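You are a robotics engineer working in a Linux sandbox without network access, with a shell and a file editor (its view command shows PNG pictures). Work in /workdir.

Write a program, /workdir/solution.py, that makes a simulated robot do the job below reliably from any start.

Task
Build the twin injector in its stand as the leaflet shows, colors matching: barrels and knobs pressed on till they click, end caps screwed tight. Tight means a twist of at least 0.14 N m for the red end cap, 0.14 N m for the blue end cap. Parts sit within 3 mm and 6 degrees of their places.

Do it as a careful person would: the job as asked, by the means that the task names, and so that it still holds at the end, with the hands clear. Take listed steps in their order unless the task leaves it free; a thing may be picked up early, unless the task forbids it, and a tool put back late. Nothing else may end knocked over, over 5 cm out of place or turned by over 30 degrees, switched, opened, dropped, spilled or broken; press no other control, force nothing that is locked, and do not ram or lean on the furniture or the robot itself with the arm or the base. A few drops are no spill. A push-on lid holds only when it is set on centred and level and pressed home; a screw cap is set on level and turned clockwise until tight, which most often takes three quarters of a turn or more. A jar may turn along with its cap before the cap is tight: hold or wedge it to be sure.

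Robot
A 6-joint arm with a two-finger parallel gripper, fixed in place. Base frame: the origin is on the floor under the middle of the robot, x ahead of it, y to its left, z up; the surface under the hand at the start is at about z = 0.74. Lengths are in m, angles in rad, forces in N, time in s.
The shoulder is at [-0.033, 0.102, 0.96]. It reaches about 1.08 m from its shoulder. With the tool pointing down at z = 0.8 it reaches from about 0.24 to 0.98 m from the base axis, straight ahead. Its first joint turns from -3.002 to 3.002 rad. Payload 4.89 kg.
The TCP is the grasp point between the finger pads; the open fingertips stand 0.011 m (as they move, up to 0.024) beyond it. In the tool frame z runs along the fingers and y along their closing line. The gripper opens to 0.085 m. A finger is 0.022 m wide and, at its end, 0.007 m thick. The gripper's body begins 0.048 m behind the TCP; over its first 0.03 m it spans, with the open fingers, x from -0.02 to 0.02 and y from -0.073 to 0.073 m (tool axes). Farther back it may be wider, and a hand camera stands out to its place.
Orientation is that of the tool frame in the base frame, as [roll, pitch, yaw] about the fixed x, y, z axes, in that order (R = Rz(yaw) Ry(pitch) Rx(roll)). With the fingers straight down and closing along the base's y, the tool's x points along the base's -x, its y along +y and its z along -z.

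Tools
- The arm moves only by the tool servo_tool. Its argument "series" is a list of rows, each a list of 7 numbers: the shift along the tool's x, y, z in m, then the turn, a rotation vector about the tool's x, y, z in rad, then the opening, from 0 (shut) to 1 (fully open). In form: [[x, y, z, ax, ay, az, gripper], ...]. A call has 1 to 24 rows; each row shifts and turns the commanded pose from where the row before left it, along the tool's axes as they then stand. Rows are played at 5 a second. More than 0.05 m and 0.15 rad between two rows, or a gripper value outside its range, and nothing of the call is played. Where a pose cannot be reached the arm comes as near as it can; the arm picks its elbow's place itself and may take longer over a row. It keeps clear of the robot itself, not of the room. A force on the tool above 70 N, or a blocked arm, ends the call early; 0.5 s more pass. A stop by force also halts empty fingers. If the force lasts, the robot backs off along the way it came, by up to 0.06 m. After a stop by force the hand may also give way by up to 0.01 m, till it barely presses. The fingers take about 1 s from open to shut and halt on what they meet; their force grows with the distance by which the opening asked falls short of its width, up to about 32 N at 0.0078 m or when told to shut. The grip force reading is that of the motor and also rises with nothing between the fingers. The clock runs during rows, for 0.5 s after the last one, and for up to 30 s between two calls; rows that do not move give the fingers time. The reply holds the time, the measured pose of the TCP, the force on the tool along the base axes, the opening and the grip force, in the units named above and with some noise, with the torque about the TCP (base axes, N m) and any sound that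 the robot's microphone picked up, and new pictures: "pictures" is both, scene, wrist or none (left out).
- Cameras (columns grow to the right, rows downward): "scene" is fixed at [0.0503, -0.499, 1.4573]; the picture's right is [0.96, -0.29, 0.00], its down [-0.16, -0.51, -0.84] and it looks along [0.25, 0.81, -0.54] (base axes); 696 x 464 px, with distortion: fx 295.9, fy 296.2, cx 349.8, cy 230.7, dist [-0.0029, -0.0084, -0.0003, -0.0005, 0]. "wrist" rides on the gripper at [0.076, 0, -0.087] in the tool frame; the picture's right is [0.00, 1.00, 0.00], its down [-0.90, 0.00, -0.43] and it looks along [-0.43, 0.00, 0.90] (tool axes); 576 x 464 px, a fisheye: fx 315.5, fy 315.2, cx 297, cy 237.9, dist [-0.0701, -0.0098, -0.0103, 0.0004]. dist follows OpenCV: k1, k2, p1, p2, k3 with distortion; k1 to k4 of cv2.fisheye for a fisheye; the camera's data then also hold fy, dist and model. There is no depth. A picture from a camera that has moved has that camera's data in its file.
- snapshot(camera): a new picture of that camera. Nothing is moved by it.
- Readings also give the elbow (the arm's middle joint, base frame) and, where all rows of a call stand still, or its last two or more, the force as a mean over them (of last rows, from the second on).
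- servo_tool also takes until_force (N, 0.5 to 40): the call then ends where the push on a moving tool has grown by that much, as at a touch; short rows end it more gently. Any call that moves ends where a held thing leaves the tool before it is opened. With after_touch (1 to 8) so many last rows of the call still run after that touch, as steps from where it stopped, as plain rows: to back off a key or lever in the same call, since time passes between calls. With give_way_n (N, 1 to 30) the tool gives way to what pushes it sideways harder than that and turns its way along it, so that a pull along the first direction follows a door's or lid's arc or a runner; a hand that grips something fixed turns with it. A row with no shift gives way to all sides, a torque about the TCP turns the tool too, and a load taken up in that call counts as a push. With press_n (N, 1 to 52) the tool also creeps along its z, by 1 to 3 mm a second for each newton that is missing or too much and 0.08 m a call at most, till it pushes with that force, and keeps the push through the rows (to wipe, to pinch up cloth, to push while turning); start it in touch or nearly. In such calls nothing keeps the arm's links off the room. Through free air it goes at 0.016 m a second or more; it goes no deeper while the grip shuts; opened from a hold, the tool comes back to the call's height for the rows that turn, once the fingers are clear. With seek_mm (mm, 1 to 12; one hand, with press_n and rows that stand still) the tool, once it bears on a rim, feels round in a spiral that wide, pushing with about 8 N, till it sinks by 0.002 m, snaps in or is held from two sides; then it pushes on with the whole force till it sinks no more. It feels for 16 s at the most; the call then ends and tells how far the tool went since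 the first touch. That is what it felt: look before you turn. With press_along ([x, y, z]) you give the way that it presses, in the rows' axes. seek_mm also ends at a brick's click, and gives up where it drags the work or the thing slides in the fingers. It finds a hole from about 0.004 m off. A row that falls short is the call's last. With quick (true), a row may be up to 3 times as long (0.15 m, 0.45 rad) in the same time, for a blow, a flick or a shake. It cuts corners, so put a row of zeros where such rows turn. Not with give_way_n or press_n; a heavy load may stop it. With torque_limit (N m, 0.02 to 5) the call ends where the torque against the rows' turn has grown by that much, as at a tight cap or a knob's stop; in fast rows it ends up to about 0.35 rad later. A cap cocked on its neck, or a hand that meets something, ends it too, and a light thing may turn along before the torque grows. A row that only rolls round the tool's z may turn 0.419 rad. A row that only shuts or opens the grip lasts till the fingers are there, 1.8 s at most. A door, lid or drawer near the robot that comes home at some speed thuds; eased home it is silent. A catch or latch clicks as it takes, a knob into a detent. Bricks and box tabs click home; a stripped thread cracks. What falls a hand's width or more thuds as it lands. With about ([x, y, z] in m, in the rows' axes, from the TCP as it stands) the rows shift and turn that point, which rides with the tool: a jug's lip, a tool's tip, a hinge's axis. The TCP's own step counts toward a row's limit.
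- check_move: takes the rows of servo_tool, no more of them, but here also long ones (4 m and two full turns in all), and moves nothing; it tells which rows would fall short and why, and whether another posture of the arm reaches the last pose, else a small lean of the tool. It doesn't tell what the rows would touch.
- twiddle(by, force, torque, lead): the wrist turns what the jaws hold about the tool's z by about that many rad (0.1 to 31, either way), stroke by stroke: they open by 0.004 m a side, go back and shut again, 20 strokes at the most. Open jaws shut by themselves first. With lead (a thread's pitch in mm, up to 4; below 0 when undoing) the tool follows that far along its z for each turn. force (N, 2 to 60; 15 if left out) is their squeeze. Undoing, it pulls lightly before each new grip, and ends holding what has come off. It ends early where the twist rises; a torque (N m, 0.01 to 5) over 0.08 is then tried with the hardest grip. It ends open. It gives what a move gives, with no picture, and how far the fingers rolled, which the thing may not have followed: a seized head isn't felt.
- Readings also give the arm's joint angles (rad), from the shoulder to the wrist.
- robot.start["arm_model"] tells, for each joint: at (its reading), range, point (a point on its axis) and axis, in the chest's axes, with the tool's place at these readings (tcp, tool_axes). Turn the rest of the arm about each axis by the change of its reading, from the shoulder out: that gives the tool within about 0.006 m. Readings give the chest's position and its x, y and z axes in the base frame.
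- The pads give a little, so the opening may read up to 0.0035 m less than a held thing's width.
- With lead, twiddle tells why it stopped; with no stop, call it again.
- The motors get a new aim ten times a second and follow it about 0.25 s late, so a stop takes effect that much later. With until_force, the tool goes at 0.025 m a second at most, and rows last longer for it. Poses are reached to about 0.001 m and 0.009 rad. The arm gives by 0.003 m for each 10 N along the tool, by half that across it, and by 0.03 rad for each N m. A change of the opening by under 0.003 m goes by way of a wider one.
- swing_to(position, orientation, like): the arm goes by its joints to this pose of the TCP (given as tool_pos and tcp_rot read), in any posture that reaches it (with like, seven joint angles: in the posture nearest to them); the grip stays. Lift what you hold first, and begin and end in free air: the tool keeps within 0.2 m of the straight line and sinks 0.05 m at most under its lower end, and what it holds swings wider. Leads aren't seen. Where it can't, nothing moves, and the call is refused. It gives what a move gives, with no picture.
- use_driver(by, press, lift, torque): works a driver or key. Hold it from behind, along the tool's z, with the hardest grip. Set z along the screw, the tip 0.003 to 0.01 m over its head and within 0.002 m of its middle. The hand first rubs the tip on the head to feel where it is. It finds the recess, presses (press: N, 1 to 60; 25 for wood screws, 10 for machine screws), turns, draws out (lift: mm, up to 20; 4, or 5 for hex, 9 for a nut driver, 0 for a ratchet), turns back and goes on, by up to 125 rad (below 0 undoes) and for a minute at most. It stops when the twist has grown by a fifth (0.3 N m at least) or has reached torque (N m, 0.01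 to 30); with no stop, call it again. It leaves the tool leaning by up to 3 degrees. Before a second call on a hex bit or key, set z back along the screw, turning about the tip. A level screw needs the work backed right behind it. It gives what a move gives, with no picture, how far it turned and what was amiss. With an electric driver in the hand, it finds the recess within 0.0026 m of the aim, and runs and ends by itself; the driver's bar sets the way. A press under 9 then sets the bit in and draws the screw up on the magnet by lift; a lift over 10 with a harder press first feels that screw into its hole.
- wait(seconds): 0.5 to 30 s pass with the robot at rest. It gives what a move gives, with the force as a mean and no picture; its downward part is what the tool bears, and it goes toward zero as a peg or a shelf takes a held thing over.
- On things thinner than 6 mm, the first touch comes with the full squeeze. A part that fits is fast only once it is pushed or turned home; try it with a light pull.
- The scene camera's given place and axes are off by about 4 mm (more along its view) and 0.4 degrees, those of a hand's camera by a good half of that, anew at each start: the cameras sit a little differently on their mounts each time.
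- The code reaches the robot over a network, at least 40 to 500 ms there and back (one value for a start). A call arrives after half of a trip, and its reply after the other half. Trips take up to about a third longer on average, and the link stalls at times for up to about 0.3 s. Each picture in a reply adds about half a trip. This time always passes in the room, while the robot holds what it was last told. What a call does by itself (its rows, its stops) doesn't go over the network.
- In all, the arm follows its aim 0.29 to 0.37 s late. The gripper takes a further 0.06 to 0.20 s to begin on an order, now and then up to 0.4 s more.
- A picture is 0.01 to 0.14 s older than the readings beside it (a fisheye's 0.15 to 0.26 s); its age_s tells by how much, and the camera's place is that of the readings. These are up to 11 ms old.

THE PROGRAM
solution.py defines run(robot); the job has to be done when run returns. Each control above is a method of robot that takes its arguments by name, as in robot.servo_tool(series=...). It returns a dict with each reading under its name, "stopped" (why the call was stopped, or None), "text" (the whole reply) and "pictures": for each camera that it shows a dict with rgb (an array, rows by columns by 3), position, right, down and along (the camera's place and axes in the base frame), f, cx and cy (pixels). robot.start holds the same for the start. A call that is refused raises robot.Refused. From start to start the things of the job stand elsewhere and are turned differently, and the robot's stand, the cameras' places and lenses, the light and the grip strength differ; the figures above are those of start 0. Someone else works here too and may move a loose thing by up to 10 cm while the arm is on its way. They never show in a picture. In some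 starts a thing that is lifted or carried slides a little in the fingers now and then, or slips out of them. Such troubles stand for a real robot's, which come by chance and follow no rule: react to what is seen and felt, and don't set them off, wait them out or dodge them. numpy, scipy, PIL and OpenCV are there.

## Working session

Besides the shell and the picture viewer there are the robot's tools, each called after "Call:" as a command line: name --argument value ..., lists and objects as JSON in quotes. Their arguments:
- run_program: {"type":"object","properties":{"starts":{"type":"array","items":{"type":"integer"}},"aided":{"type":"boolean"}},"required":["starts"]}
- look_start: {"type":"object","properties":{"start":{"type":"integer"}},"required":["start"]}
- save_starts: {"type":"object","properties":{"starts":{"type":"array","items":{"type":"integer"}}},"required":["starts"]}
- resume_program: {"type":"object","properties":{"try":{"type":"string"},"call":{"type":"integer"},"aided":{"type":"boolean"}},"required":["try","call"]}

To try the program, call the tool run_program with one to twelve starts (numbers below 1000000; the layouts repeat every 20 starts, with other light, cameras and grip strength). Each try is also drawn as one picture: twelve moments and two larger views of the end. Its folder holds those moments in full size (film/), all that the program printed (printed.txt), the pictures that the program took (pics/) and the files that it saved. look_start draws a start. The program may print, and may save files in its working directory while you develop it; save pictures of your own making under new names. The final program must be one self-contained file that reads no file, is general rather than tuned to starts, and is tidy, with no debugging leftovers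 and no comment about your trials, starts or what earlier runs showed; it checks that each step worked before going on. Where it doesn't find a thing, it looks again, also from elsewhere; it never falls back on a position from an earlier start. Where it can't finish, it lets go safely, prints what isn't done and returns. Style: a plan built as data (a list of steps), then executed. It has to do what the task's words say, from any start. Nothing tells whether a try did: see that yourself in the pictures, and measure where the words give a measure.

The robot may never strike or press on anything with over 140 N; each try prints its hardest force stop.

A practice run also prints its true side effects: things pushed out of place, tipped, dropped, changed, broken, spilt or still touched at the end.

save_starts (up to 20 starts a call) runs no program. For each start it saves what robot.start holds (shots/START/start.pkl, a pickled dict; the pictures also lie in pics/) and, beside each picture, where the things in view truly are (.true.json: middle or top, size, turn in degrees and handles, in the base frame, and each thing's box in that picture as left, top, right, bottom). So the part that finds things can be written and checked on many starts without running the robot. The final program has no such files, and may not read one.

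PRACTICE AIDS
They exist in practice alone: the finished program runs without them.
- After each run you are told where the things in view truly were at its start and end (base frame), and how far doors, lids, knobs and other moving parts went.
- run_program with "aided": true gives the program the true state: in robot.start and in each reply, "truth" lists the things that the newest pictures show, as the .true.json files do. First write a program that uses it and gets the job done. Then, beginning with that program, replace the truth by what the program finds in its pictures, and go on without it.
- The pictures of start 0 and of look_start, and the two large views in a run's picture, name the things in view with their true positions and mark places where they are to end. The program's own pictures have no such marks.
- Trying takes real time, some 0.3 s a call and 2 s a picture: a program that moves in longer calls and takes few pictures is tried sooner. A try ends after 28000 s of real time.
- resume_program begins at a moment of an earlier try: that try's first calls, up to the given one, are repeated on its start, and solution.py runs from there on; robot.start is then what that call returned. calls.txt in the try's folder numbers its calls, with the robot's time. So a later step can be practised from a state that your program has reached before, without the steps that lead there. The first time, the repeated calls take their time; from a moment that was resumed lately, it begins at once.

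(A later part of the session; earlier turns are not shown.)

```bash
cd /workdir; cat src/10_geometry.py src/20_shapes.py src/25_kinds.py
```

```text
import copy
import itertools
from contextlib import suppress
from dataclasses import dataclass, field
from functools import lru_cache, reduce

import cv2
import numpy as np
from scipy import ndimage
from scipy.optimize import least_squares
from scipy.spatial import ConvexHull, cKDTree
from scipy.spatial.transform import Rotation

MM = 1e-3
BENCH = 0.74
X, Y, Z = np.eye(3)


# ---------------------------------------------------------------- poses (4 x 4 matrices)

def pose(p=(0, 0, 0), R=np.eye(3)):
    T = np.eye(4)
    T[:3, :3], T[:3, 3] = R, p
    return T


def rot(vector):
    return Rotation.from_rotvec(vector).as_matrix()


def rotvec(R):
    return Rotation.from_matrix(R).as_rotvec()


def inv(T):
    return pose(-T[:3, :3].T @ T[:3, 3], T[:3, :3].T)


def apply(T, points):
    return np.asarray(points, float) @ T[:3, :3].T + T[:3, 3]


def shifted(T, by):
    return pose(T[:3, 3] + by, T[:3, :3])


def turned(T, vector, about):
    """T after a turn by a rotation vector about a point."""
    R = rot(vector)
    return pose(about + R @ (T[:3, 3] - about), R @ T[:3, :3])


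def between(a, b, step, turn=0.14):
    """Poses on the straight way from a to b, b the last of them."""
    shift, vector = b[:3, 3] - a[:3, 3], rotvec(a[:3, :3].T @ b[:3, :3])
    n = max(1, int(np.ceil(max(np.linalg.norm(shift) / step, np.linalg.norm(vector) / turn))))
    return [pose(a[:3, 3] + shift * i / n, a[:3, :3] @ rot(vector * i / n)) for i in range(1, n + 1)]


def unit(v):
    return v / (np.linalg.norm(v, axis=-1, keepdims=True) + 1e-12)


def wrap(angle):
    return (angle + np.pi) % (2 * np.pi) - np.pi


def heading(v):
    return np.arctan2(v[..., 1], v[..., 0])


def toward(angle):
    return np.array([np.cos(angle), np.sin(angle), 0.0])


def slant(T):
    """The angle between a pose's z and the vertical."""
    return np.arccos(np.clip(T[2, 2], -1, 1))


def raising(up):
    """The shortest turn that brings a direction to the vertical."""
    axis = np.cross(up, Z)
    return rot(np.arccos(np.clip(unit(np.array(up))[2], -1, 1)) * (unit(axis) if np.linalg.norm(axis) > 1e-9 else Y))


def hand_axes(yaw, lean=0.0):
    """Fingers down, the camera looking toward yaw, the fingers leaning that way by lean."""
    return rot(yaw * Z) @ rot(-lean * Y) @ np.diag([-1.0, 1.0, -1.0])


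# ---------------------------------------------------------------- solids

RED, BLUE, GOLD, DARK, STEEL, WOOD, PINE, HOLE, CHROME, ELSE = range(10)
FAR = 35 * MM


def span(a, b, n):
    return np.linspace(a, b, max(2, int(np.ceil(n)) + 1))


def outside(*excess):
    """The distance from a solid (below zero within it), given how far points stand out along each of its axes."""
    return np.sqrt(sum(np.maximum(e, 0) ** 2 for e in excess)) + np.minimum(reduce(np.maximum, excess), 0)


class Box:
    """A box from corner lo to corner hi, in mm."""

    def __init__(self, color, lo, hi):
        self.color = color
        self.lo, self.hi = np.minimum(lo, hi) * MM, np.maximum(lo, hi) * MM

    def moved(self, by):
        return Box(self.color, (self.lo + by) / MM, (self.hi + by) / MM)

    def cast(self, eye, rays):
        """How far along each ray it is hit (inf: not at all)."""
        step = 1 / np.where(np.abs(rays) < 1e-9, 1e-9, rays)
        a, b = (self.lo - eye) * step, (self.hi - eye) * step
        near, far = np.minimum(a, b).max(-1), np.maximum(a, b).min(-1)
        return np.where((near <= far) & (near > 0), near, np.inf)

    def distance(self, points):
        return outside(*(np.maximum(lo - p, p - hi) for p, lo, hi in zip(points.T, self.lo, self.hi)))

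    def edges(self, eye, step):
        """Points and tangents along what may show as its outline."""
        for axis in range(3):
            if self.hi[axis] - self.lo[axis] > 3 * step:
                along = span(self.lo[axis] + step, self.hi[axis] - step, (self.hi - self.lo)[axis] / step - 2)
                others = [i for i in range(3) if i != axis]
                for corner in itertools.product(*zip(self.lo[others], self.hi[others])):
                    points = np.zeros((len(along), 3))
                    points[:, axis], points[:, others] = along, corner
                    yield points, np.tile(np.eye(3)[axis], (len(along), 1))

    def skin(self, step):
        """Points all over it."""
        axes = [span(a, b, (b - a) / step) for a, b in zip(self.lo, self.hi)]
        points = np.stack(np.meshgrid(*axes), -1).reshape(-1, 3)
        return points[self.distance(points) > -1e-6]


class Drum:
    """A cylinder or cone along z at (x, y), from height z0 and radius r0 to z1 and r1, in mm."""

    def __init__(self, color, z0, z1, r0, r1=None, x=0.0, y=0.0):
        self.color = color
        self.z, self.r = np.array([z0, z1]) * MM, np.array([r0, r0 if r1 is None else r1]) * MM
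        self.centre = np.array([x, y, 0]) * MM

    def moved(self, by):
        return Drum(self.color, *(self.z + by[2]) / MM, *self.r / MM, *(self.centre + by)[:2] / MM)

    def cast(self, eye, rays):
        o = np.broadcast_to(eye - self.centre, rays.shape)
        slope = (self.r[1] - self.r[0]) / (self.z[1] - self.z[0])
        r, dr = self.r[0] + slope * (o[:, 2] - self.z[0]), slope * rays[:, 2]
        a = (rays[:, :2] ** 2).sum(1) - dr ** 2
        b = (o[:, :2] * rays[:, :2]).sum(1) - r * dr
        c = (o[:, :2] ** 2).sum(1) - r ** 2
        best = np.full(len(rays), np.inf)
        with np.errstate(invalid="ignore", divide="ignore"):
            t = (-b - np.sqrt(b * b - a * c)) / a
            z = o[:, 2] + t * rays[:, 2]
            best = np.where((t > 0) & (z >= self.z[0]) & (z <= self.z[1]), t, best)
            for z, radius in zip(self.z, self.r):
                t = (z - o[:, 2]) / rays[:, 2]
                inside = ((o[:, :2] + t[:, None] * rays[:, :2]) ** 2).sum(1) <= radius ** 2
                best = np.where(inside & (t > 0) & (t < best), t, best)
        return best

    def distance(self, points):
        x, y, z = (points - self.centre).T
        return outside(np.hypot(x, y) - np.interp(z, self.z, self.r), np.maximum(self.z[0] - z, z - self.z[1]))

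    def ring(self, z, radius, step):
        a = span(0, 2 * np.pi, max(8, 2 * np.pi * radius / step))[:-1]
        out = np.stack([np.cos(a), np.sin(a), 0 * a], 1)
        return self.centre + z * Z + radius * out, np.cross(Z, out)

    def edges(self, eye, step):
        length = self.z[1] - self.z[0]
        yield self.ring(self.z[1], self.r[1], step)
        if length > MM:
            yield self.ring(self.z[0], self.r[0], step)
        o = eye - self.centre
        distance = np.hypot(o[0], o[1])
        if length > 3 * step and distance > 1.05 * self.r.max():
            share = span(0, 1, length / step)[1:-1, None]
            for side in (-1, 1):
                out = toward(heading(o) + side * np.arccos(self.r.mean() / distance))
                a, b = (self.centre + z * Z + r * out for z, r in zip(self.z, self.r))
                yield a + share * (b - a), np.tile(unit(b - a), (len(share), 1))

    def skin(self, step):
        shares = span(0, 1, (self.z[1] - self.z[0]) / step)
        rings = [self.ring(z, r, step)[0] for z, r in zip(np.interp(shares, [0, 1], self.z),
                                                          np.interp(shares, [0, 1], self.r))]
        return np.concatenate(rings + [self.ring(self.z[1], self.r[1] / 2, step)[0]])


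class Shape:
    """A part's solids, with its origin in the middle of its underside."""

    def __init__(self, *solids, step=6 * MM):
        self.solids = solids
        skins = [s.skin(step) for s in solids]
        self.skin = np.concatenate(skins)
        self.los, self.his = np.array([s.min(0) for s in skins]), np.array([s.max(0) for s in skins])
        self.bounds = Box(ELSE, self.los.min(0) / MM, self.his.max(0) / MM)
        self.middle = (self.bounds.lo + self.bounds.hi) / 2
        self.corners = self.skin[ConvexHull(self.skin).vertices]

    def distance(self, points):
        return np.min([s.distance(points) for s in self.solids], 0)

    def gap(self, T, points):
        """How near points come to the shape at pose T, FAR at the most."""
        local, least = apply(inv(T), points), FAR
        local = local[self.bounds.distance(local) < FAR]
        if not len(local):
            return FAR
        bounds = outside(*np.maximum(self.los - local.max(0), local.min(0) - self.his).T)
        for i in np.argsort(bounds):
            if bounds[i] < max(least, 0):
                least = min(least, self.solids[i].distance(local).min())
        return least

    def apart(self, a, b):
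        """How far the shape's corners are at the most from pose a to pose b."""
        return np.linalg.norm(apply(a, self.corners) - apply(b, self.corners), axis=1).max()

    def lowest(self, T):
        return apply(T, self.corners)[:, 2].min()

    def highest(self, T):
        return apply(T, self.corners)[:, 2].max()

    def cast(self, eye, rays):
        """The distance and the color that each ray meets (ELSE where it misses)."""
        distances = np.stack([s.cast(eye, rays) for s in self.solids])
        colors = np.array([s.color for s in self.solids])[distances.argmin(0)]
        nearest = distances.min(0)
        return nearest, np.where(np.isfinite(nearest), colors, ELSE)

    def edges(self, eye, step):
        points, tangents = zip(*(e for s in self.solids for e in s.edges(eye, step)))
        return np.concatenate(points), np.concatenate(tangents)


# ---------------------------------------------------------------- the parts and the hand

PITCH = 36
SIDES = {"red": (RED, -1), "blue": (BLUE, 1)}

STAND = Shape(
    Box(DARK, (-84.8, -54.8, 0), (84.8, 54.8, 11.7)),
    *(Box(color, (38.2 * s, -50.8, 11.7), (65.8 * s, -34.5, 11.8)) for color, s in SIDES.values()),
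    *(Box(DARK, (40 * s, -28, 11.7), (65 * s, 28, 52)) for _, s in SIDES.values()))

BLOCK = Shape(
    Drum(CHROME, 0, 20, 7),
    Box(STEEL, (-58.6, -21.7, 20), (58.6, 21.7, 48)),
    *(Drum(color, 48, 48.05, 20.45, x=PITCH * s) for color, s in SIDES.values()),
    *(Drum(STEEL, 48.05, 48.1, 12.8, x=PITCH * s) for _, s in SIDES.values()),
    *(Box(color, (27.7 * s, -21.75, 35), (44.3 * s, 21.75, 44)) for color, s in SIDES.values()))

BARRELS = {side: Shape(Drum(color, 0, 15, 10), Drum(color, 15, 119, 18.93), Drum(HOLE, 119, 119.05, 16.4))
           for side, (color, _) in SIDES.items()}

CAPS = {side: Shape(Drum(color, 0, 17.7, 22.75, 23.15), Drum(HOLE, 17.7, 17.75, 5.5))
        for side, (color, _) in SIDES.items()}

PLUNGER = Shape(Drum(CHROME, 0, 15.3, 14.35), Drum(STEEL, 15.3, 17.3, 14.35),
                Drum(CHROME, 17.3, 135.3, 4.45), Drum(CHROME, 135.3, 154.4, 3))

YOKE = Shape(Box(GOLD, (-55.7, -11.75, 0), (55.7, 11.75, 12.3)),
             *(Drum(HOLE, -0.05, 12.35, 3.6, x=PITCH * s) for s in (-1, 1)))

KNOB = Shape(Drum(HOLE, 0, 5.9, 9, 12.6), Drum(HOLE, 5.9, 11.4, 12.6, 13.7),
             Drum(HOLE, 11.4, 20.3, 13.7, 11.9), Drum(DARK, 20.3, 23.4, 11.9, 1))

BOARD = Shape(Box(PINE, (-100, -90, 0), (100, 90, 22)),
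              Drum(HOLE, 22, 22.05, 8, y=-50), *(Drum(HOLE, 22, 22.05, 10.5, x=50 * s, y=45) for s in (-1, 1)))

LEAFLET = Shape(Box(STEEL, (-210, 0, 0), (210, 4, 300)))

WALL = Shape(Box(ELSE, (-700, 0, 0), (700, 1, 420)), step=20 * MM)


def fingertip(width):
    """How far beyond the TCP the fingers end at an opening."""
    return np.sqrt(0.0571 ** 2 - (width / 2 - 0.0049) ** 2) - 0.032


def finger_boxes(width):
    """The fingers, their links and the palm at an opening, in the tool frame."""
    w, tip = width / 2 / MM, fingertip(width) / MM
    boxes = [Box(DARK, (-20, -28, -95), (20, 28, -48))]
    for s in (-1, 1):
        boxes += [Box(DARK, (-11, s * w, tip - 38), (11, s * (w + 7), tip)),
                  Box(DARK, (-8, s * w, tip - 38), (8, s * (w + 12), tip - 18)),
                  Box(DARK, (-14, s * (w + 1), tip - 56), (14, s * (w + 24), tip - 37))]
        for share in np.linspace(0, 1, 6):
            y, z = (w + 8) * (1 - share) + 13 * share, (tip - 50) * (1 - share) - 82 * share
            boxes.append(Box(DARK, (-20, s * (y - 6), z - 6), (20, s * (y + 6), z + 6)))
            y, z = (w + 24) * (1 - share) + (52 + w / 4) * share, (tip - 44) * (1 - share) + (-66 - w / 2) * share
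            boxes.append(Box(DARK, (-14, s * (y - 8), z - 7), (14, s * (y + 7), z + 7)))
    return boxes


@lru_cache(maxsize=None)
def hand(width):
    """The fingers at an opening, and with some room to spare the gripper's body, its plug and the camera."""
    return Shape(*finger_boxes(width), Drum(DARK, -240, -88, 46), Box(DARK, (-63, -27, -125), (-35, 27, -71)),
                 Box(DARK, (35, -13, -127), (70, 13, -90)), Box(DARK, (57, -20, -119), (105, 20, -73)))


@dataclass(frozen=True)
class Grip:
    """The fingers pinch a part across an axis, at a point of it, and reach so far past that point."""
    point: tuple
    width: float
    depth: float
    across: int = 1


@dataclass(eq=False)
class Kind:
    """rests: for each way that it can lie, its axis that points up and how many lifts that is from upright."""
    name: str
    shape: Shape
    rests: list
    grips: list = ()
    round: bool = False
    count: int = 1


def tipped(degrees, way=X):
    return np.cos(np.radians(degrees)) * Z + np.sin(np.radians(degrees)) * way


ROUND_RESTS = [(Z, 0), (X, 1), (-Z, 2)]
BAR_RESTS = [(Z, 0), (X, 1), (-X, 1), (Y, 2), (-Y, 2), (-Z, 2)]

KINDS = {kind.name: kind for kind in [
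    Kind("leaflet", LEAFLET, [(tipped(30, -Y), 0)]),
    Kind("stand", STAND, [(Z, 0)]),
    Kind("board", BOARD, [(Z, 0)]),
    Kind("block", BLOCK, BAR_RESTS + [(tipped(21 * s), 0) for s in (-1, 1)] + [(tipped(54 * s, Y), 2) for s in (-1, 1)],
         [Grip((x, 0, 34), 43.4, 16) for x in (0, -14, 14, -36, 36)] + [Grip((x, 0, 34), 28, 14, 2) for x in (-36, 36)]),
    *(Kind(f"{side} barrel", BARRELS[side], ROUND_RESTS, [Grip((0, 0, z), 38, 14) for z in (91, 75, 55)], True)
      for side in SIDES),
    *(Kind(f"{side} cap", CAPS[side], ROUND_RESTS, [Grip((0, 0, 11), 46.3, 6)], True) for side in SIDES),
    Kind("yoke", YOKE, [(Z, 0), (X, 1), (Y, 2)],
         [Grip((x, 0, 8), 23.5, 4.5) for x in (0, -14, 14, -36, 36)] + [Grip((36, 0, 6), 12.3, 6, 2)]),
    Kind("plunger", PLUNGER, [(Z, 0), (tipped(94.7), 1)], [Grip((0, 0, z), 8.9, 14) for z in (124, 90, 50)], True, 2),
    Kind("knob", KNOB, ROUND_RESTS[:2], [Grip((0, 0, 10.5), 27.3, 7.5)], True, 2)]}
```

```bash
cd /workdir; cat src/30_vision.py src/40_search.py
```

```text
# ---------------------------------------------------------------- pictures

GAMMA = 2.2


def soft(x, lo, hi):
    """0 at lo, rising evenly to 1 at hi."""
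    return np.clip((x - lo) / (hi - lo), 0, 1)


def chroma(rgb):
    logs = np.log(rgb.astype(np.float32) + 8)
    return logs[..., 0] - logs[..., 1], logs[..., 2] - logs[..., 1], logs[..., 1]


def sample(image, uv, mode=cv2.INTER_LINEAR):
    """The image's values at pixel places (zero outside it)."""
    flat = np.asarray(uv, np.float32).reshape(-1, 2)
    padded = np.pad(flat, ((0, -len(flat) % 1024), (0, 0))).reshape(-1, 1024, 2)
    values = cv2.remap(image, padded, None, mode)
    return values.reshape(-1, *image.shape[2:])[:len(flat)].reshape(*uv.shape[:-1], *image.shape[2:])


@dataclass
class Optics:
    """What is learnt about the hand camera: its mount's error and the bench's color in it."""
    mount: np.ndarray = field(default_factory=lambda: np.zeros(6))
    wood: np.ndarray = field(default_factory=lambda: np.array([0.27, -0.43]))

    def learn_color(self, replies):
        a, b, light = chroma(np.stack([r["pictures"]["wrist"]["rgb"][:280:4, ::4] for r in replies]))
        woody = (a > 0.08) & (a < 0.6) & (b < -0.2) & (b > -0.9) & (light > 4.0)
        if woody.sum() > 500:
            self.wood = np.array([np.median(a[woody]), np.median(b[woody])])


def tool_pose(reply):
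    return pose(reply["tool_pos"], Rotation.from_euler("xyz", reply["tcp_rot"]).as_matrix())


class View:
    """One picture of the hand camera."""

    def __init__(self, reply, optics):
        picture = reply["pictures"]["wrist"]
        self.tool, self.width, self.rgb = tool_pose(reply), reply["width"], picture["rgb"]
        axes = np.stack([picture["right"], picture["down"], picture["along"]], 1)
        self.given = pose(picture["position"], Rotation.from_matrix(axes).as_matrix())
        self.focal, self.centre = np.array([picture["f"], picture["fy"]]), np.array([picture["cx"], picture["cy"]])
        self.lens = np.r_[picture["dist"][:4][::-1], 1.0]
        self.light = (self.rgb.astype(np.float32) / 255) ** GAMMA
        self.mount(optics.mount)
        self.classify(optics.wood)
        self.clear = self.unhidden()

    def mount(self, error):
        T = self.given @ pose(error[:3], rot(error[3:6]))
        self.eye, self.axes = T[:3, 3], T[:3, :3]

    def classify(self, wood):
        """self.odds[row, column, color]: how well a pixel fits each color."""
        a, b, light = chroma(cv2.GaussianBlur(self.rgb.astype(np.float32), (0, 0), 0.6))
        a, b = a - wood[0], b - wood[1]
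        woody = soft(np.abs(a - 0.03), 0.26, 0.16) * soft(b, 0.25, 0.15) * soft(b, -0.4, -0.25)
        lit = (woody > 0.9) & (light > 3.9)
        light = light - (np.median(light[lit]) if lit.sum() > 3000 else 4.95)
        blue = soft(b - a, 0.9, 1.25)
        red = soft(a + 0.6 * b, 0.25, 0.5) * soft(a, 0.05, 0.25)
        neutral = soft(b - a, 0.25, 0.5) * (1 - blue) * soft(a, 0.05, -0.08)
        odds = np.ones(a.shape + (ELSE + 1,), np.float32)
        odds[..., RED], odds[..., BLUE], odds[..., WOOD] = red, blue, woody * soft(light, -1.3, -0.8)
        odds[..., GOLD] = soft(b + 0.8 * a, -0.17, -0.33)
        odds[..., PINE] = woody * soft(a + b, 0.0, -0.07)
        odds[..., DARK] = neutral * soft(light, -0.1, -0.5)
        odds[..., STEEL] = neutral * soft(light, -0.85, -0.45)
        odds[..., HOLE] = soft(light, -0.2, -0.8)
        self.odds = odds.astype(np.float16)

    def unhidden(self):
        """The pixels inside the lens's circle that the fingers leave free."""
        mask = np.zeros(self.rgb.shape[:2], np.uint8)
        cv2.circle(mask, tuple(int(c) for c in self.centre), int(self.focal[0] * 0.93), 1, -1)
        return self.masked(mask, finger_boxes(self.width), self.tool, 5)

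    def masked(self, mask, solids, T, size):
        for solid in solids:
            uv = self.project(apply(T, solid.skin(10 * MM)))
            uv = uv[np.abs(uv - self.centre).max(1) < 600]
            if len(uv) > 2:
                cv2.fillConvexPoly(mask, cv2.convexHull(np.round(uv).astype(np.int32)), 0)
        return cv2.erode(mask, np.ones((size, size), np.uint8), borderValue=0)

    def past(self, load):
        """The same view without the pixels that a held part covers."""
        view = copy.copy(self)
        if load:
            view.clear = self.masked(self.clear.copy(), load.shape.solids, self.tool @ load.pose, 9)
        return view

    def project(self, points):
        q = (points - self.eye) @ self.axes
        radius = np.hypot(q[..., 0], q[..., 1]) + 1e-12
        angle = np.arctan2(radius, q[..., 2])
        bent = np.where(angle < 1.3, angle * np.polyval(self.lens, angle * angle), 9.0)
        return q[..., :2] * (bent / radius)[..., None] * self.focal + self.centre

    def rays(self, uv):
        m = (uv - self.centre) / self.focal
        bent = np.linalg.norm(m, axis=-1) + 1e-12
        angle = bent
        for _ in range(8):
            angle = bent / np.polyval(self.lens, np.minimum(angle * angle, 1.7))
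        return np.concatenate([m * (np.sin(angle) / bent)[..., None], np.cos(angle)[..., None]], -1) @ self.axes.T

    def on_level(self, uv, z):
        rays = self.rays(uv)
        return self.eye + rays * ((z - self.eye[2]) / rays[..., 2])[..., None]

    def sees(self, points):
        return sample(self.clear, self.project(points), cv2.INTER_NEAREST) > 0

    def odds_at(self, uv):
        column = np.clip(np.round(uv[..., 0]).astype(int), 0, self.odds.shape[1] - 1)
        row = np.clip(np.round(uv[..., 1]).astype(int), 0, self.odds.shape[0] - 1)
        return self.odds[row, column].astype(np.float32)


# ---------------------------------------------------------------- the camera's mount, from the bench's grain

def grain_matches(views, centre):
    """Rows (view, view, pixel, pixel) for spots of the bench's grain that two views show."""
    ticks = np.arange(-0.36, 0.36, MM)
    plane = np.stack(np.meshgrid(centre[0] + ticks, centre[1] + ticks, [BENCH]), -1)[:, :, 0]
    flats = []
    for view in views:
        uv = view.project(plane).astype(np.float32)
        bare = (view.odds[..., WOOD] > 0.8).astype(np.uint8) * view.clear
        bare = cv2.remap(bare, uv, None, cv2.INTER_NEAREST) * (unit(view.eye - plane)[..., 2] > 0.62)
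        tone = np.log(cv2.remap(view.rgb[..., 1].astype(np.float32), uv, None, cv2.INTER_CUBIC).clip(0) + 8)
        tone = cv2.GaussianBlur(tone, (0, 0), 1.0) - cv2.GaussianBlur(tone, (0, 0), 4.0)
        flats.append((np.clip(128 + 1500 * tone, 0, 255).astype(np.uint8),
                      cv2.erode(bare.astype(np.uint8), np.ones((29, 29), np.uint8), borderValue=0)))
    rows = []
    for i, j in itertools.combinations(range(len(views)), 2):
        (first, bare_first), (second, bare_second) = flats[i], flats[j]
        both = bare_first & bare_second
        spots = cv2.goodFeaturesToTrack(first, 80, 0.03, 16, mask=both, blockSize=13) if both.sum() > 2000 else None
        if spots is None:
            continue
        found, ok, _ = cv2.calcOpticalFlowPyrLK(first, second, spots, None, winSize=(23, 23), maxLevel=2)
        for a, b in zip(spots[ok > 0], found[ok > 0]):
            if np.linalg.norm(a - b) < 12:
                patches = [cv2.getRectSubPix(image, (23, 23), tuple(map(float, p))).ravel()
                           for image, p in ((first, a), (second, b))]
                if np.corrcoef(*patches)[0, 1] > 0.75:
                    rows.append([i, j, *views[i].project(plane[0, 0] + np.r_[a, 0] * MM),
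                                 *views[j].project(plane[0, 0] + np.r_[b, 0] * MM)])
    return np.array(rows).reshape(-1, 6)


def calibrate(views, centre):
    """The mount's error that makes the views agree on the grain of the bench."""
    rows = grain_matches(views, centre)

    def misses(x):
        points, pixels = np.zeros((len(rows), 3)), np.zeros((len(rows), 2))
        for k, view in enumerate(views):
            view.mount(x[:6] * MM)
            points[rows[:, 0] == k] = view.on_level(rows[rows[:, 0] == k, 2:4], BENCH + x[6] * MM)
        for k, view in enumerate(views):
            pixels[rows[:, 1] == k] = view.project(points[rows[:, 1] == k])
        return np.r_[(pixels - rows[:, 4:]).ravel(), x * 0.05]

    result = least_squares(misses, np.zeros(7), loss="soft_l1", f_scale=0.3)
    result = least_squares(misses, result.x, loss="cauchy", f_scale=0.4)
    return result.x * MM


# ---------------------------------------------------------------- fitting a shape to edges

@dataclass
class Fit:
    pose: np.ndarray
    support: float
    count: int


class Trace:
    """A shape's outline in one view, with the picture's edges across each of its points."""

    def __init__(self, shape, T, view, reach, others):
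        local = inv(T)
        eye = apply(local, view.eye)
        pixel = np.linalg.norm(eye - shape.middle) / view.focal[0]
        points, tangents = shape.edges(eye, max(2.5 * pixel, 1.0 * MM))
        world = apply(T, points)
        uv = view.project(world)
        along = view.project(apply(T, points + 1e-4 * tangents)) - uv
        normal = unit(along)[:, ::-1] * [1, -1]
        distance = np.linalg.norm(points - eye, axis=1)
        sides = [shape.cast(eye, view.rays(uv + s * 0.4 * normal) @ T[:3, :3]) for s in (-1, 1)]
        colors = np.stack([color for _, color in sides], 1)
        keep = (colors[:, 0] != colors[:, 1]) & (np.minimum(sides[0][0], sides[1][0]) > distance - 8 * MM)
        keep &= np.linalg.norm(along, axis=1) > 0.2e-4 / pixel
        for s in (-2, 2):
            keep &= sample(view.clear, uv + s * normal, cv2.INTER_NEAREST) > 0
        for other, where in others:
            rays = unit(world - view.eye) @ where[:3, :3]
            keep &= other.cast(apply(inv(where), view.eye), rays)[0] > distance - 2 * MM
        self.view, self.points, self.normal, self.colors = view, points[keep], normal[keep], colors[keep]
        self.uv = uv[keep]
        self.offsets = np.arange(-reach, reach + 0.1, 0.5)
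        if len(self.points):
            self.search(reach)

    def search(self, reach):
        """self.merit: how much each offset looks like the edge; self.exact: that edge's exact offset."""
        wide = np.arange(-reach - 5, reach + 5.1, 0.5)
        line = self.uv[:, None] + wide[:, None] * self.normal[:, None]
        sideways = self.normal[:, None, ::-1] * [1, -1]
        profile = sum(sample(self.view.light, line + s * sideways, cv2.INTER_CUBIC) for s in (-0.8, 0, 0.8)) / 3
        profile *= 255 / GAMMA * (profile.mean(1, keepdims=True).clip(0) + 0.005) ** (1 / GAMMA - 1)
        slope = np.linalg.norm(ndimage.gaussian_filter1d(profile, 1.3, axis=1, order=1), axis=2) * 2

        def beside(values, pixels):
            return values[:, 10 + round(2 * pixels):][:, :len(self.offsets)]

        before, here, after = (beside(slope, pixels) for pixels in (-0.5, 0, 0.5))
        peak = (here >= before) & (here > after)
        self.exact = self.offsets + peak * 0.25 * (after - before) / np.maximum(2 * here - before - after, 1e-6)
        odds = self.view.odds_at(line)
        match, mirrored = 1.0, 0.6 * (1 - odds[..., [RED, BLUE]].max(-1))
        for side, way in enumerate((-1, 1)):
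            own = odds[np.arange(len(line)), :, self.colors[:, side]]
            alike = np.maximum(own, mirrored * (self.colors[:, side, None] == STEEL))
            plain = (self.colors[:, 1 - side] == ELSE) & (self.colors[:, side] != CHROME)
            inside = np.maximum(beside(alike, 2 * way), 0.8 * plain[:, None] * beside(own, 5 * way))
            match = match * inside * (1 - 0.7 * plain[:, None] * beside(own, -2 * way))
        free = beside(sample(self.view.clear, line, cv2.INTER_NEAREST), 0)
        self.merit = peak * free * match * here / (here + 12) * soft(here, 2, 5)

    def jacobian(self, T, pivot):
        """Pixels across the outline for each shift and each turn about the pivot."""
        world = apply(T, self.points)
        pull = np.stack([((self.view.project(world + 1e-5 * e) - self.uv) * self.normal).sum(1) / 1e-5
                         for e in np.eye(3)], 1)
        return np.hstack([pull, np.cross(world - pivot, pull)])


def fit(shape, T, views, sigma, others=(), reaches=(10, 5, 3), pivot=None, axes=np.eye(3)):
    """The pose near T at which the shape's outline lies on the views' edges.

    sigma: how far T may be off, in shifts along the axes and turns about them at the pivot (a point of the shape).
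    """
    pivot = shape.middle if pivot is None else pivot
    frame = np.kron(np.eye(2), axes) * sigma
    total = np.zeros(6)
    for reach in reaches:
        traces = [t for t in (Trace(shape, T, view, reach, others) for view in views) if len(t.points)]
        if not traces:
            return Fit(T, 0.0, 0)
        about = apply(T, pivot)
        J = np.concatenate([t.jacobian(T, about) for t in traces]) @ frame
        merit, exact = np.concatenate([t.merit for t in traces]), np.concatenate([t.exact for t in traces])
        rows, step = np.arange(len(J)), np.zeros(6)
        for spread in np.geomspace(reach, max(0.5, reach / 5), 8):
            liking = merit / (1 + ((exact - (J @ step)[:, None]) / spread) ** 2) ** 2
            best = liking.argmax(1)
            weight = liking[rows, best]
            step = np.linalg.solve(J.T @ (J * weight[:, None]) + np.eye(6), J.T @ (weight * exact[rows, best]) - total)
        total += step
        move = frame @ step
        T = shifted(turned(T, move[3:], about), move[:3])
    met = (np.abs(exact[rows, best] - J @ step) < 1.0) * soft(merit[rows, best], 0.05, 0.3)
    return Fit(T, float(met.mean()), len(met))


# ---------------------------------------------------------------- finding things

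CELL, LAYER, LAYERS = 4 * MM, 8 * MM, 20


@dataclass(eq=False)
class Thing:
    kind: Kind
    pose: np.ndarray
    inspected: bool = False

    @property
    def shape(self):
        return self.kind.shape

    @property
    def middle(self):
        return apply(self.pose, self.shape.middle)

    @property
    def skin(self):
        return apply(self.pose, self.shape.skin)


def resting(shape, up):
    """The pose at which a shape lies on z = 0 with that axis up and its middle over the origin."""
    T = pose(R=raising(up))
    return shifted(T, -np.r_[apply(T, shape.middle)[:2], shape.lowest(T)])


@lru_cache(maxsize=None)
def template(kind, rest):
    """A resting pose, and the spots round it where each color should (weight over 0) or should not show."""
    T = resting(kind.shape, kind.rests[rest][0])
    corners = apply(T, kind.shape.corners)
    size = np.ptp(corners, axis=0).max()
    rim, step = 10 * MM + size / 20, max(CELL, size / 45)
    ticks = [np.arange(lo - rim, hi + rim, step) for lo, hi in zip(corners.min(0)[:2], corners.max(0)[:2])]
    heights = np.arange(0.5, min(LAYERS, corners[:, 2].max() / LAYER + 0.8)) * LAYER
    spots = np.stack(np.meshgrid(*ticks, heights), -1).reshape(-1, 3)
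    local = apply(inv(T), spots)
    near = kind.shape.distance(local) < 1.5 * rim
    spots, local = spots[near], local[near]
    rays = [-Z @ T[:3, :3]] + [-tipped(28, toward(a)) @ T[:3, :3] for a in np.arange(6) * np.pi / 3]
    seen = np.stack([kind.shape.cast(local - ray, np.tile(ray, (len(local), 1)))[1] for ray in rays], 1)
    seen[seen == ELSE] = WOOD
    shares = {color: (seen == color).mean(1) for color in range(CHROME)}
    colors = [c for c in shares if (shares[c] > 0.5).sum() > 2 and (c != WOOD or not shares[PINE].any())]
    random, cues = np.random.default_rng(0), []
    for color in colors:
        for sign, chosen in ((1, shares[color] >= 0.7 * shares[color].max()), (-1, shares[color] < 0.1)):
            picks = random.permutation(np.flatnonzero(chosen))[:40]
            cues += [(*spots[i], color, sign / len(picks) / len(colors)) for i in picks]
    cues = np.array(cues)
    main = max((c for c in colors if c != WOOD), key=lambda c: shares[c].sum())
    strong = spots[shares[main] >= 0.8 * shares[main].max()]
    anchor = strong[np.linalg.norm(strong - strong.mean(0), axis=1).argmin()]
    cues[:, :2] -= anchor[:2]
    return shifted(T, -anchor * [1, 1, 0]), cues, main, int(anchor[2] / LAYER)


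class Volume:
    """How well the views agree on each color, cell by cell over the bench."""

    def __init__(self, views, centre, radius):
        ticks = np.arange(-radius, radius, CELL)
        self.grid = np.stack(np.meshgrid(centre[0] + ticks, centre[1] + ticks, [BENCH]), -1)[:, :, 0].astype(np.float32)
        self.bare = self.agreed(views, self.grid)[..., WOOD] > 0.6
        labels, _ = ndimage.label(ndimage.binary_opening(self.bare, iterations=3))
        self.bench = np.zeros(self.bare.shape, np.uint8)
        if labels.any():
            largest = labels == np.bincount(labels[labels > 0]).argmax()
            cv2.fillConvexPoly(self.bench, cv2.convexHull(np.argwhere(largest)[:, ::-1].astype(np.int32)), 1)
        wide = ndimage.binary_dilation(self.bench, iterations=12)
        self.odds = np.zeros((CHROME, LAYERS + 3) + self.bare.shape, np.uint8)
        for layer in range(LAYERS):
            self.odds[:, layer, wide] = 255 * self.agreed(views, self.grid[wide] + (layer + 0.5) * LAYER * Z).T

    @staticmethod
    def agreed(views, points):
        total, weights = np.zeros(points.shape[:-1] + (CHROME,), np.float32), np.full(points.shape[:-1], 0.3)
        for view in views:
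            distance = np.linalg.norm(points - view.eye, axis=-1)
            near = distance < 0.75
            if near.any():
                uv = view.project(points[near])
                weight = sample(view.clear, uv, cv2.INTER_NEAREST) / distance[near] ** 2
                total[near] += view.odds_at(uv)[:, :CHROME] * weight[:, None]
                weights[near] += weight
        return total / weights[..., None]

    def covered(self, things):
        """The cells under the things."""
        mask = np.zeros(self.bare.shape, np.uint8)
        for thing in things:
            corners = (apply(thing.pose, thing.shape.corners) - self.grid[0, 0])[:, :2] / CELL
            cv2.fillConvexPoly(mask, cv2.convexHull(np.round(corners).astype(np.int32)), 1)
        return mask > 0

    def proposals(self, kind, rest, cells, height, most=8):
        """The best scores and poses for a thing that rests so high over these cells."""
        T, cues, main, layer = template(kind, rest)
        floor, stride = round(height / LAYER), 1 + int(np.ptp(cues[:, :2]) / 0.12)
        rows, columns = np.nonzero((cells & (self.odds[main, layer + floor] > 90))[::stride, ::stride])
        rows, columns = rows * stride, columns * stride
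        plain = kind.round and abs(kind.rests[rest][0][2]) == 1
        yaws = np.zeros(1) if plain else np.radians(np.arange(0, 360, 8))
        scores = np.zeros((len(rows), len(yaws)))
        for k, yaw in enumerate(yaws):
            dx, dy = np.round(cues[:, :3] @ rot(yaw * Z)[:2].T / CELL).astype(int).T
            start = np.ravel_multi_index((cues[:, 3].astype(int), (cues[:, 2] / LAYER).astype(int) + floor, 0, 0),
                                         self.odds.shape)
            index = (start + dy * self.bare.shape[1] + dx) + (rows * self.bare.shape[1] + columns)[:, None]
            scores[:, k] = self.odds.take(index, mode="clip") @ cues[:, 4].astype(np.float32) / 255
        found = []
        while len(found) < most and scores.max(initial=0) > 0.15:
            i, k = np.unravel_index(scores.argmax(), scores.shape)
            place = self.grid[rows[i], columns[i]] + height * Z
            found.append((scores[i, k], pose(place, rot(yaws[k] * Z)) @ T))
            scores[np.ix_(np.hypot(rows - rows[i], columns - columns[i]) < 5 * stride,
                          np.abs(wrap(yaws - yaws[k])) < 1.0)] = 0
        return found


FLOORS = {"board": 22 * MM, "stand": 11.7 * MM}
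LEVEL = np.array([6 * MM, 6 * MM, 0, 0, 0, 0.1])
ANYHOW = np.array([4 * MM, 4 * MM, 3 * MM, 0.06, 0.06, 0.06])


def views_of(shape, T, views, most=5):
    """The nearest views that show some of the shape."""
    corners = apply(T, shape.corners)
    showing = [view for view in views if view.sees(corners).mean() > 0.3]
    return sorted(showing, key=lambda view: np.linalg.norm(view.eye - corners.mean(0)))[:most]


def blockers(things, T):
    return [(t.shape, t.pose) for t in things if np.linalg.norm(t.middle - T[:3, 3]) < 0.3]


def locate(kind, T, views, things):
    """A fit near T: as it would lie on the bench, unless the views show it leaning or raised."""
    views, others = views_of(kind.shape, T, views), blockers(things, T)
    if kind.shape is LEAFLET:
        return fit(kind.shape, T, views, 3 * LEVEL, others, (30, 20, 10, 5, 3))
    flat = fit(kind.shape, T, views, LEVEL, others)
    if len(views) < 2 or not kind.grips:
        return flat
    free = fit(kind.shape, flat.pose, views, ANYHOW, others)
    height, skin = kind.shape.lowest(free.pose) - BENCH, apply(free.pose, kind.shape.skin)
    borne = height > -3 * MM and min([height] + [t.shape.gap(t.pose, skin) for t in things]) < 3 * MM
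    differs = kind.shape.apart(free.pose, flat.pose) > 3 * MM
    return free if borne and differs and free.support > flat.support + 0.08 else flat


def overlaps(shape, T, things):
    core = apply(T, 0.2 * shape.middle + 0.8 * shape.skin[::1 + len(shape.skin) // 300])
    return any((t.shape.distance(apply(inv(t.pose), core)) < 0).mean() > 0.2 for t in things)


def search(kind, wanted, volume, views, known):
    """Up to so many things of a kind that the views show besides the known ones."""
    floors = [((volume.bench > 0) & ~volume.covered([t for t in known if t.kind.name == "leaflet"]), 0.0)]
    floors += [(volume.covered([t]), FLOORS[t.kind.name]) for t in known if t.kind.name in FLOORS and kind.grips]
    guesses = [(score + (0.2 if lifts == 0 else 0), T) for rest, (_, lifts) in enumerate(kind.rests)
               for cells, height in floors for score, T in volume.proposals(kind, rest, cells, height)]
    guesses.sort(key=lambda guess: -guess[0])
    found, merits = [], {}
    for _ in range(wanted + 4):
        guesses = [guess for guess in guesses if not overlaps(kind.shape, guess[1], known + found)]
        if sum(merit > 1.2 for merit in merits.values()) >= wanted or not guesses:
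            break
        middles = np.array([apply(T, kind.shape.middle) for _, T in guesses])
        rivals = [i for i, (score, _) in enumerate(guesses)
                  if score > guesses[0][0] - 0.25 and np.linalg.norm(middles[i] - middles[0]) < 0.07][:6]
        fits = [(guesses[i][0], locate(kind, guesses[i][1], views, known + found)) for i in rivals]
        for f in fits: note(kind, *f)
        score, best = max(fits, key=lambda f: f[0] + f[1].support)
        if best.support > max(0.35, 0.85 - score) and not overlaps(kind.shape, best.pose, known + found):
            found.append(Thing(kind, best.pose))
            merits[found[-1]] = score + best.support
        guesses = [guess for i, guess in enumerate(guesses) if i not in rivals]
    return sorted(found, key=merits.get, reverse=True)[:wanted]
```

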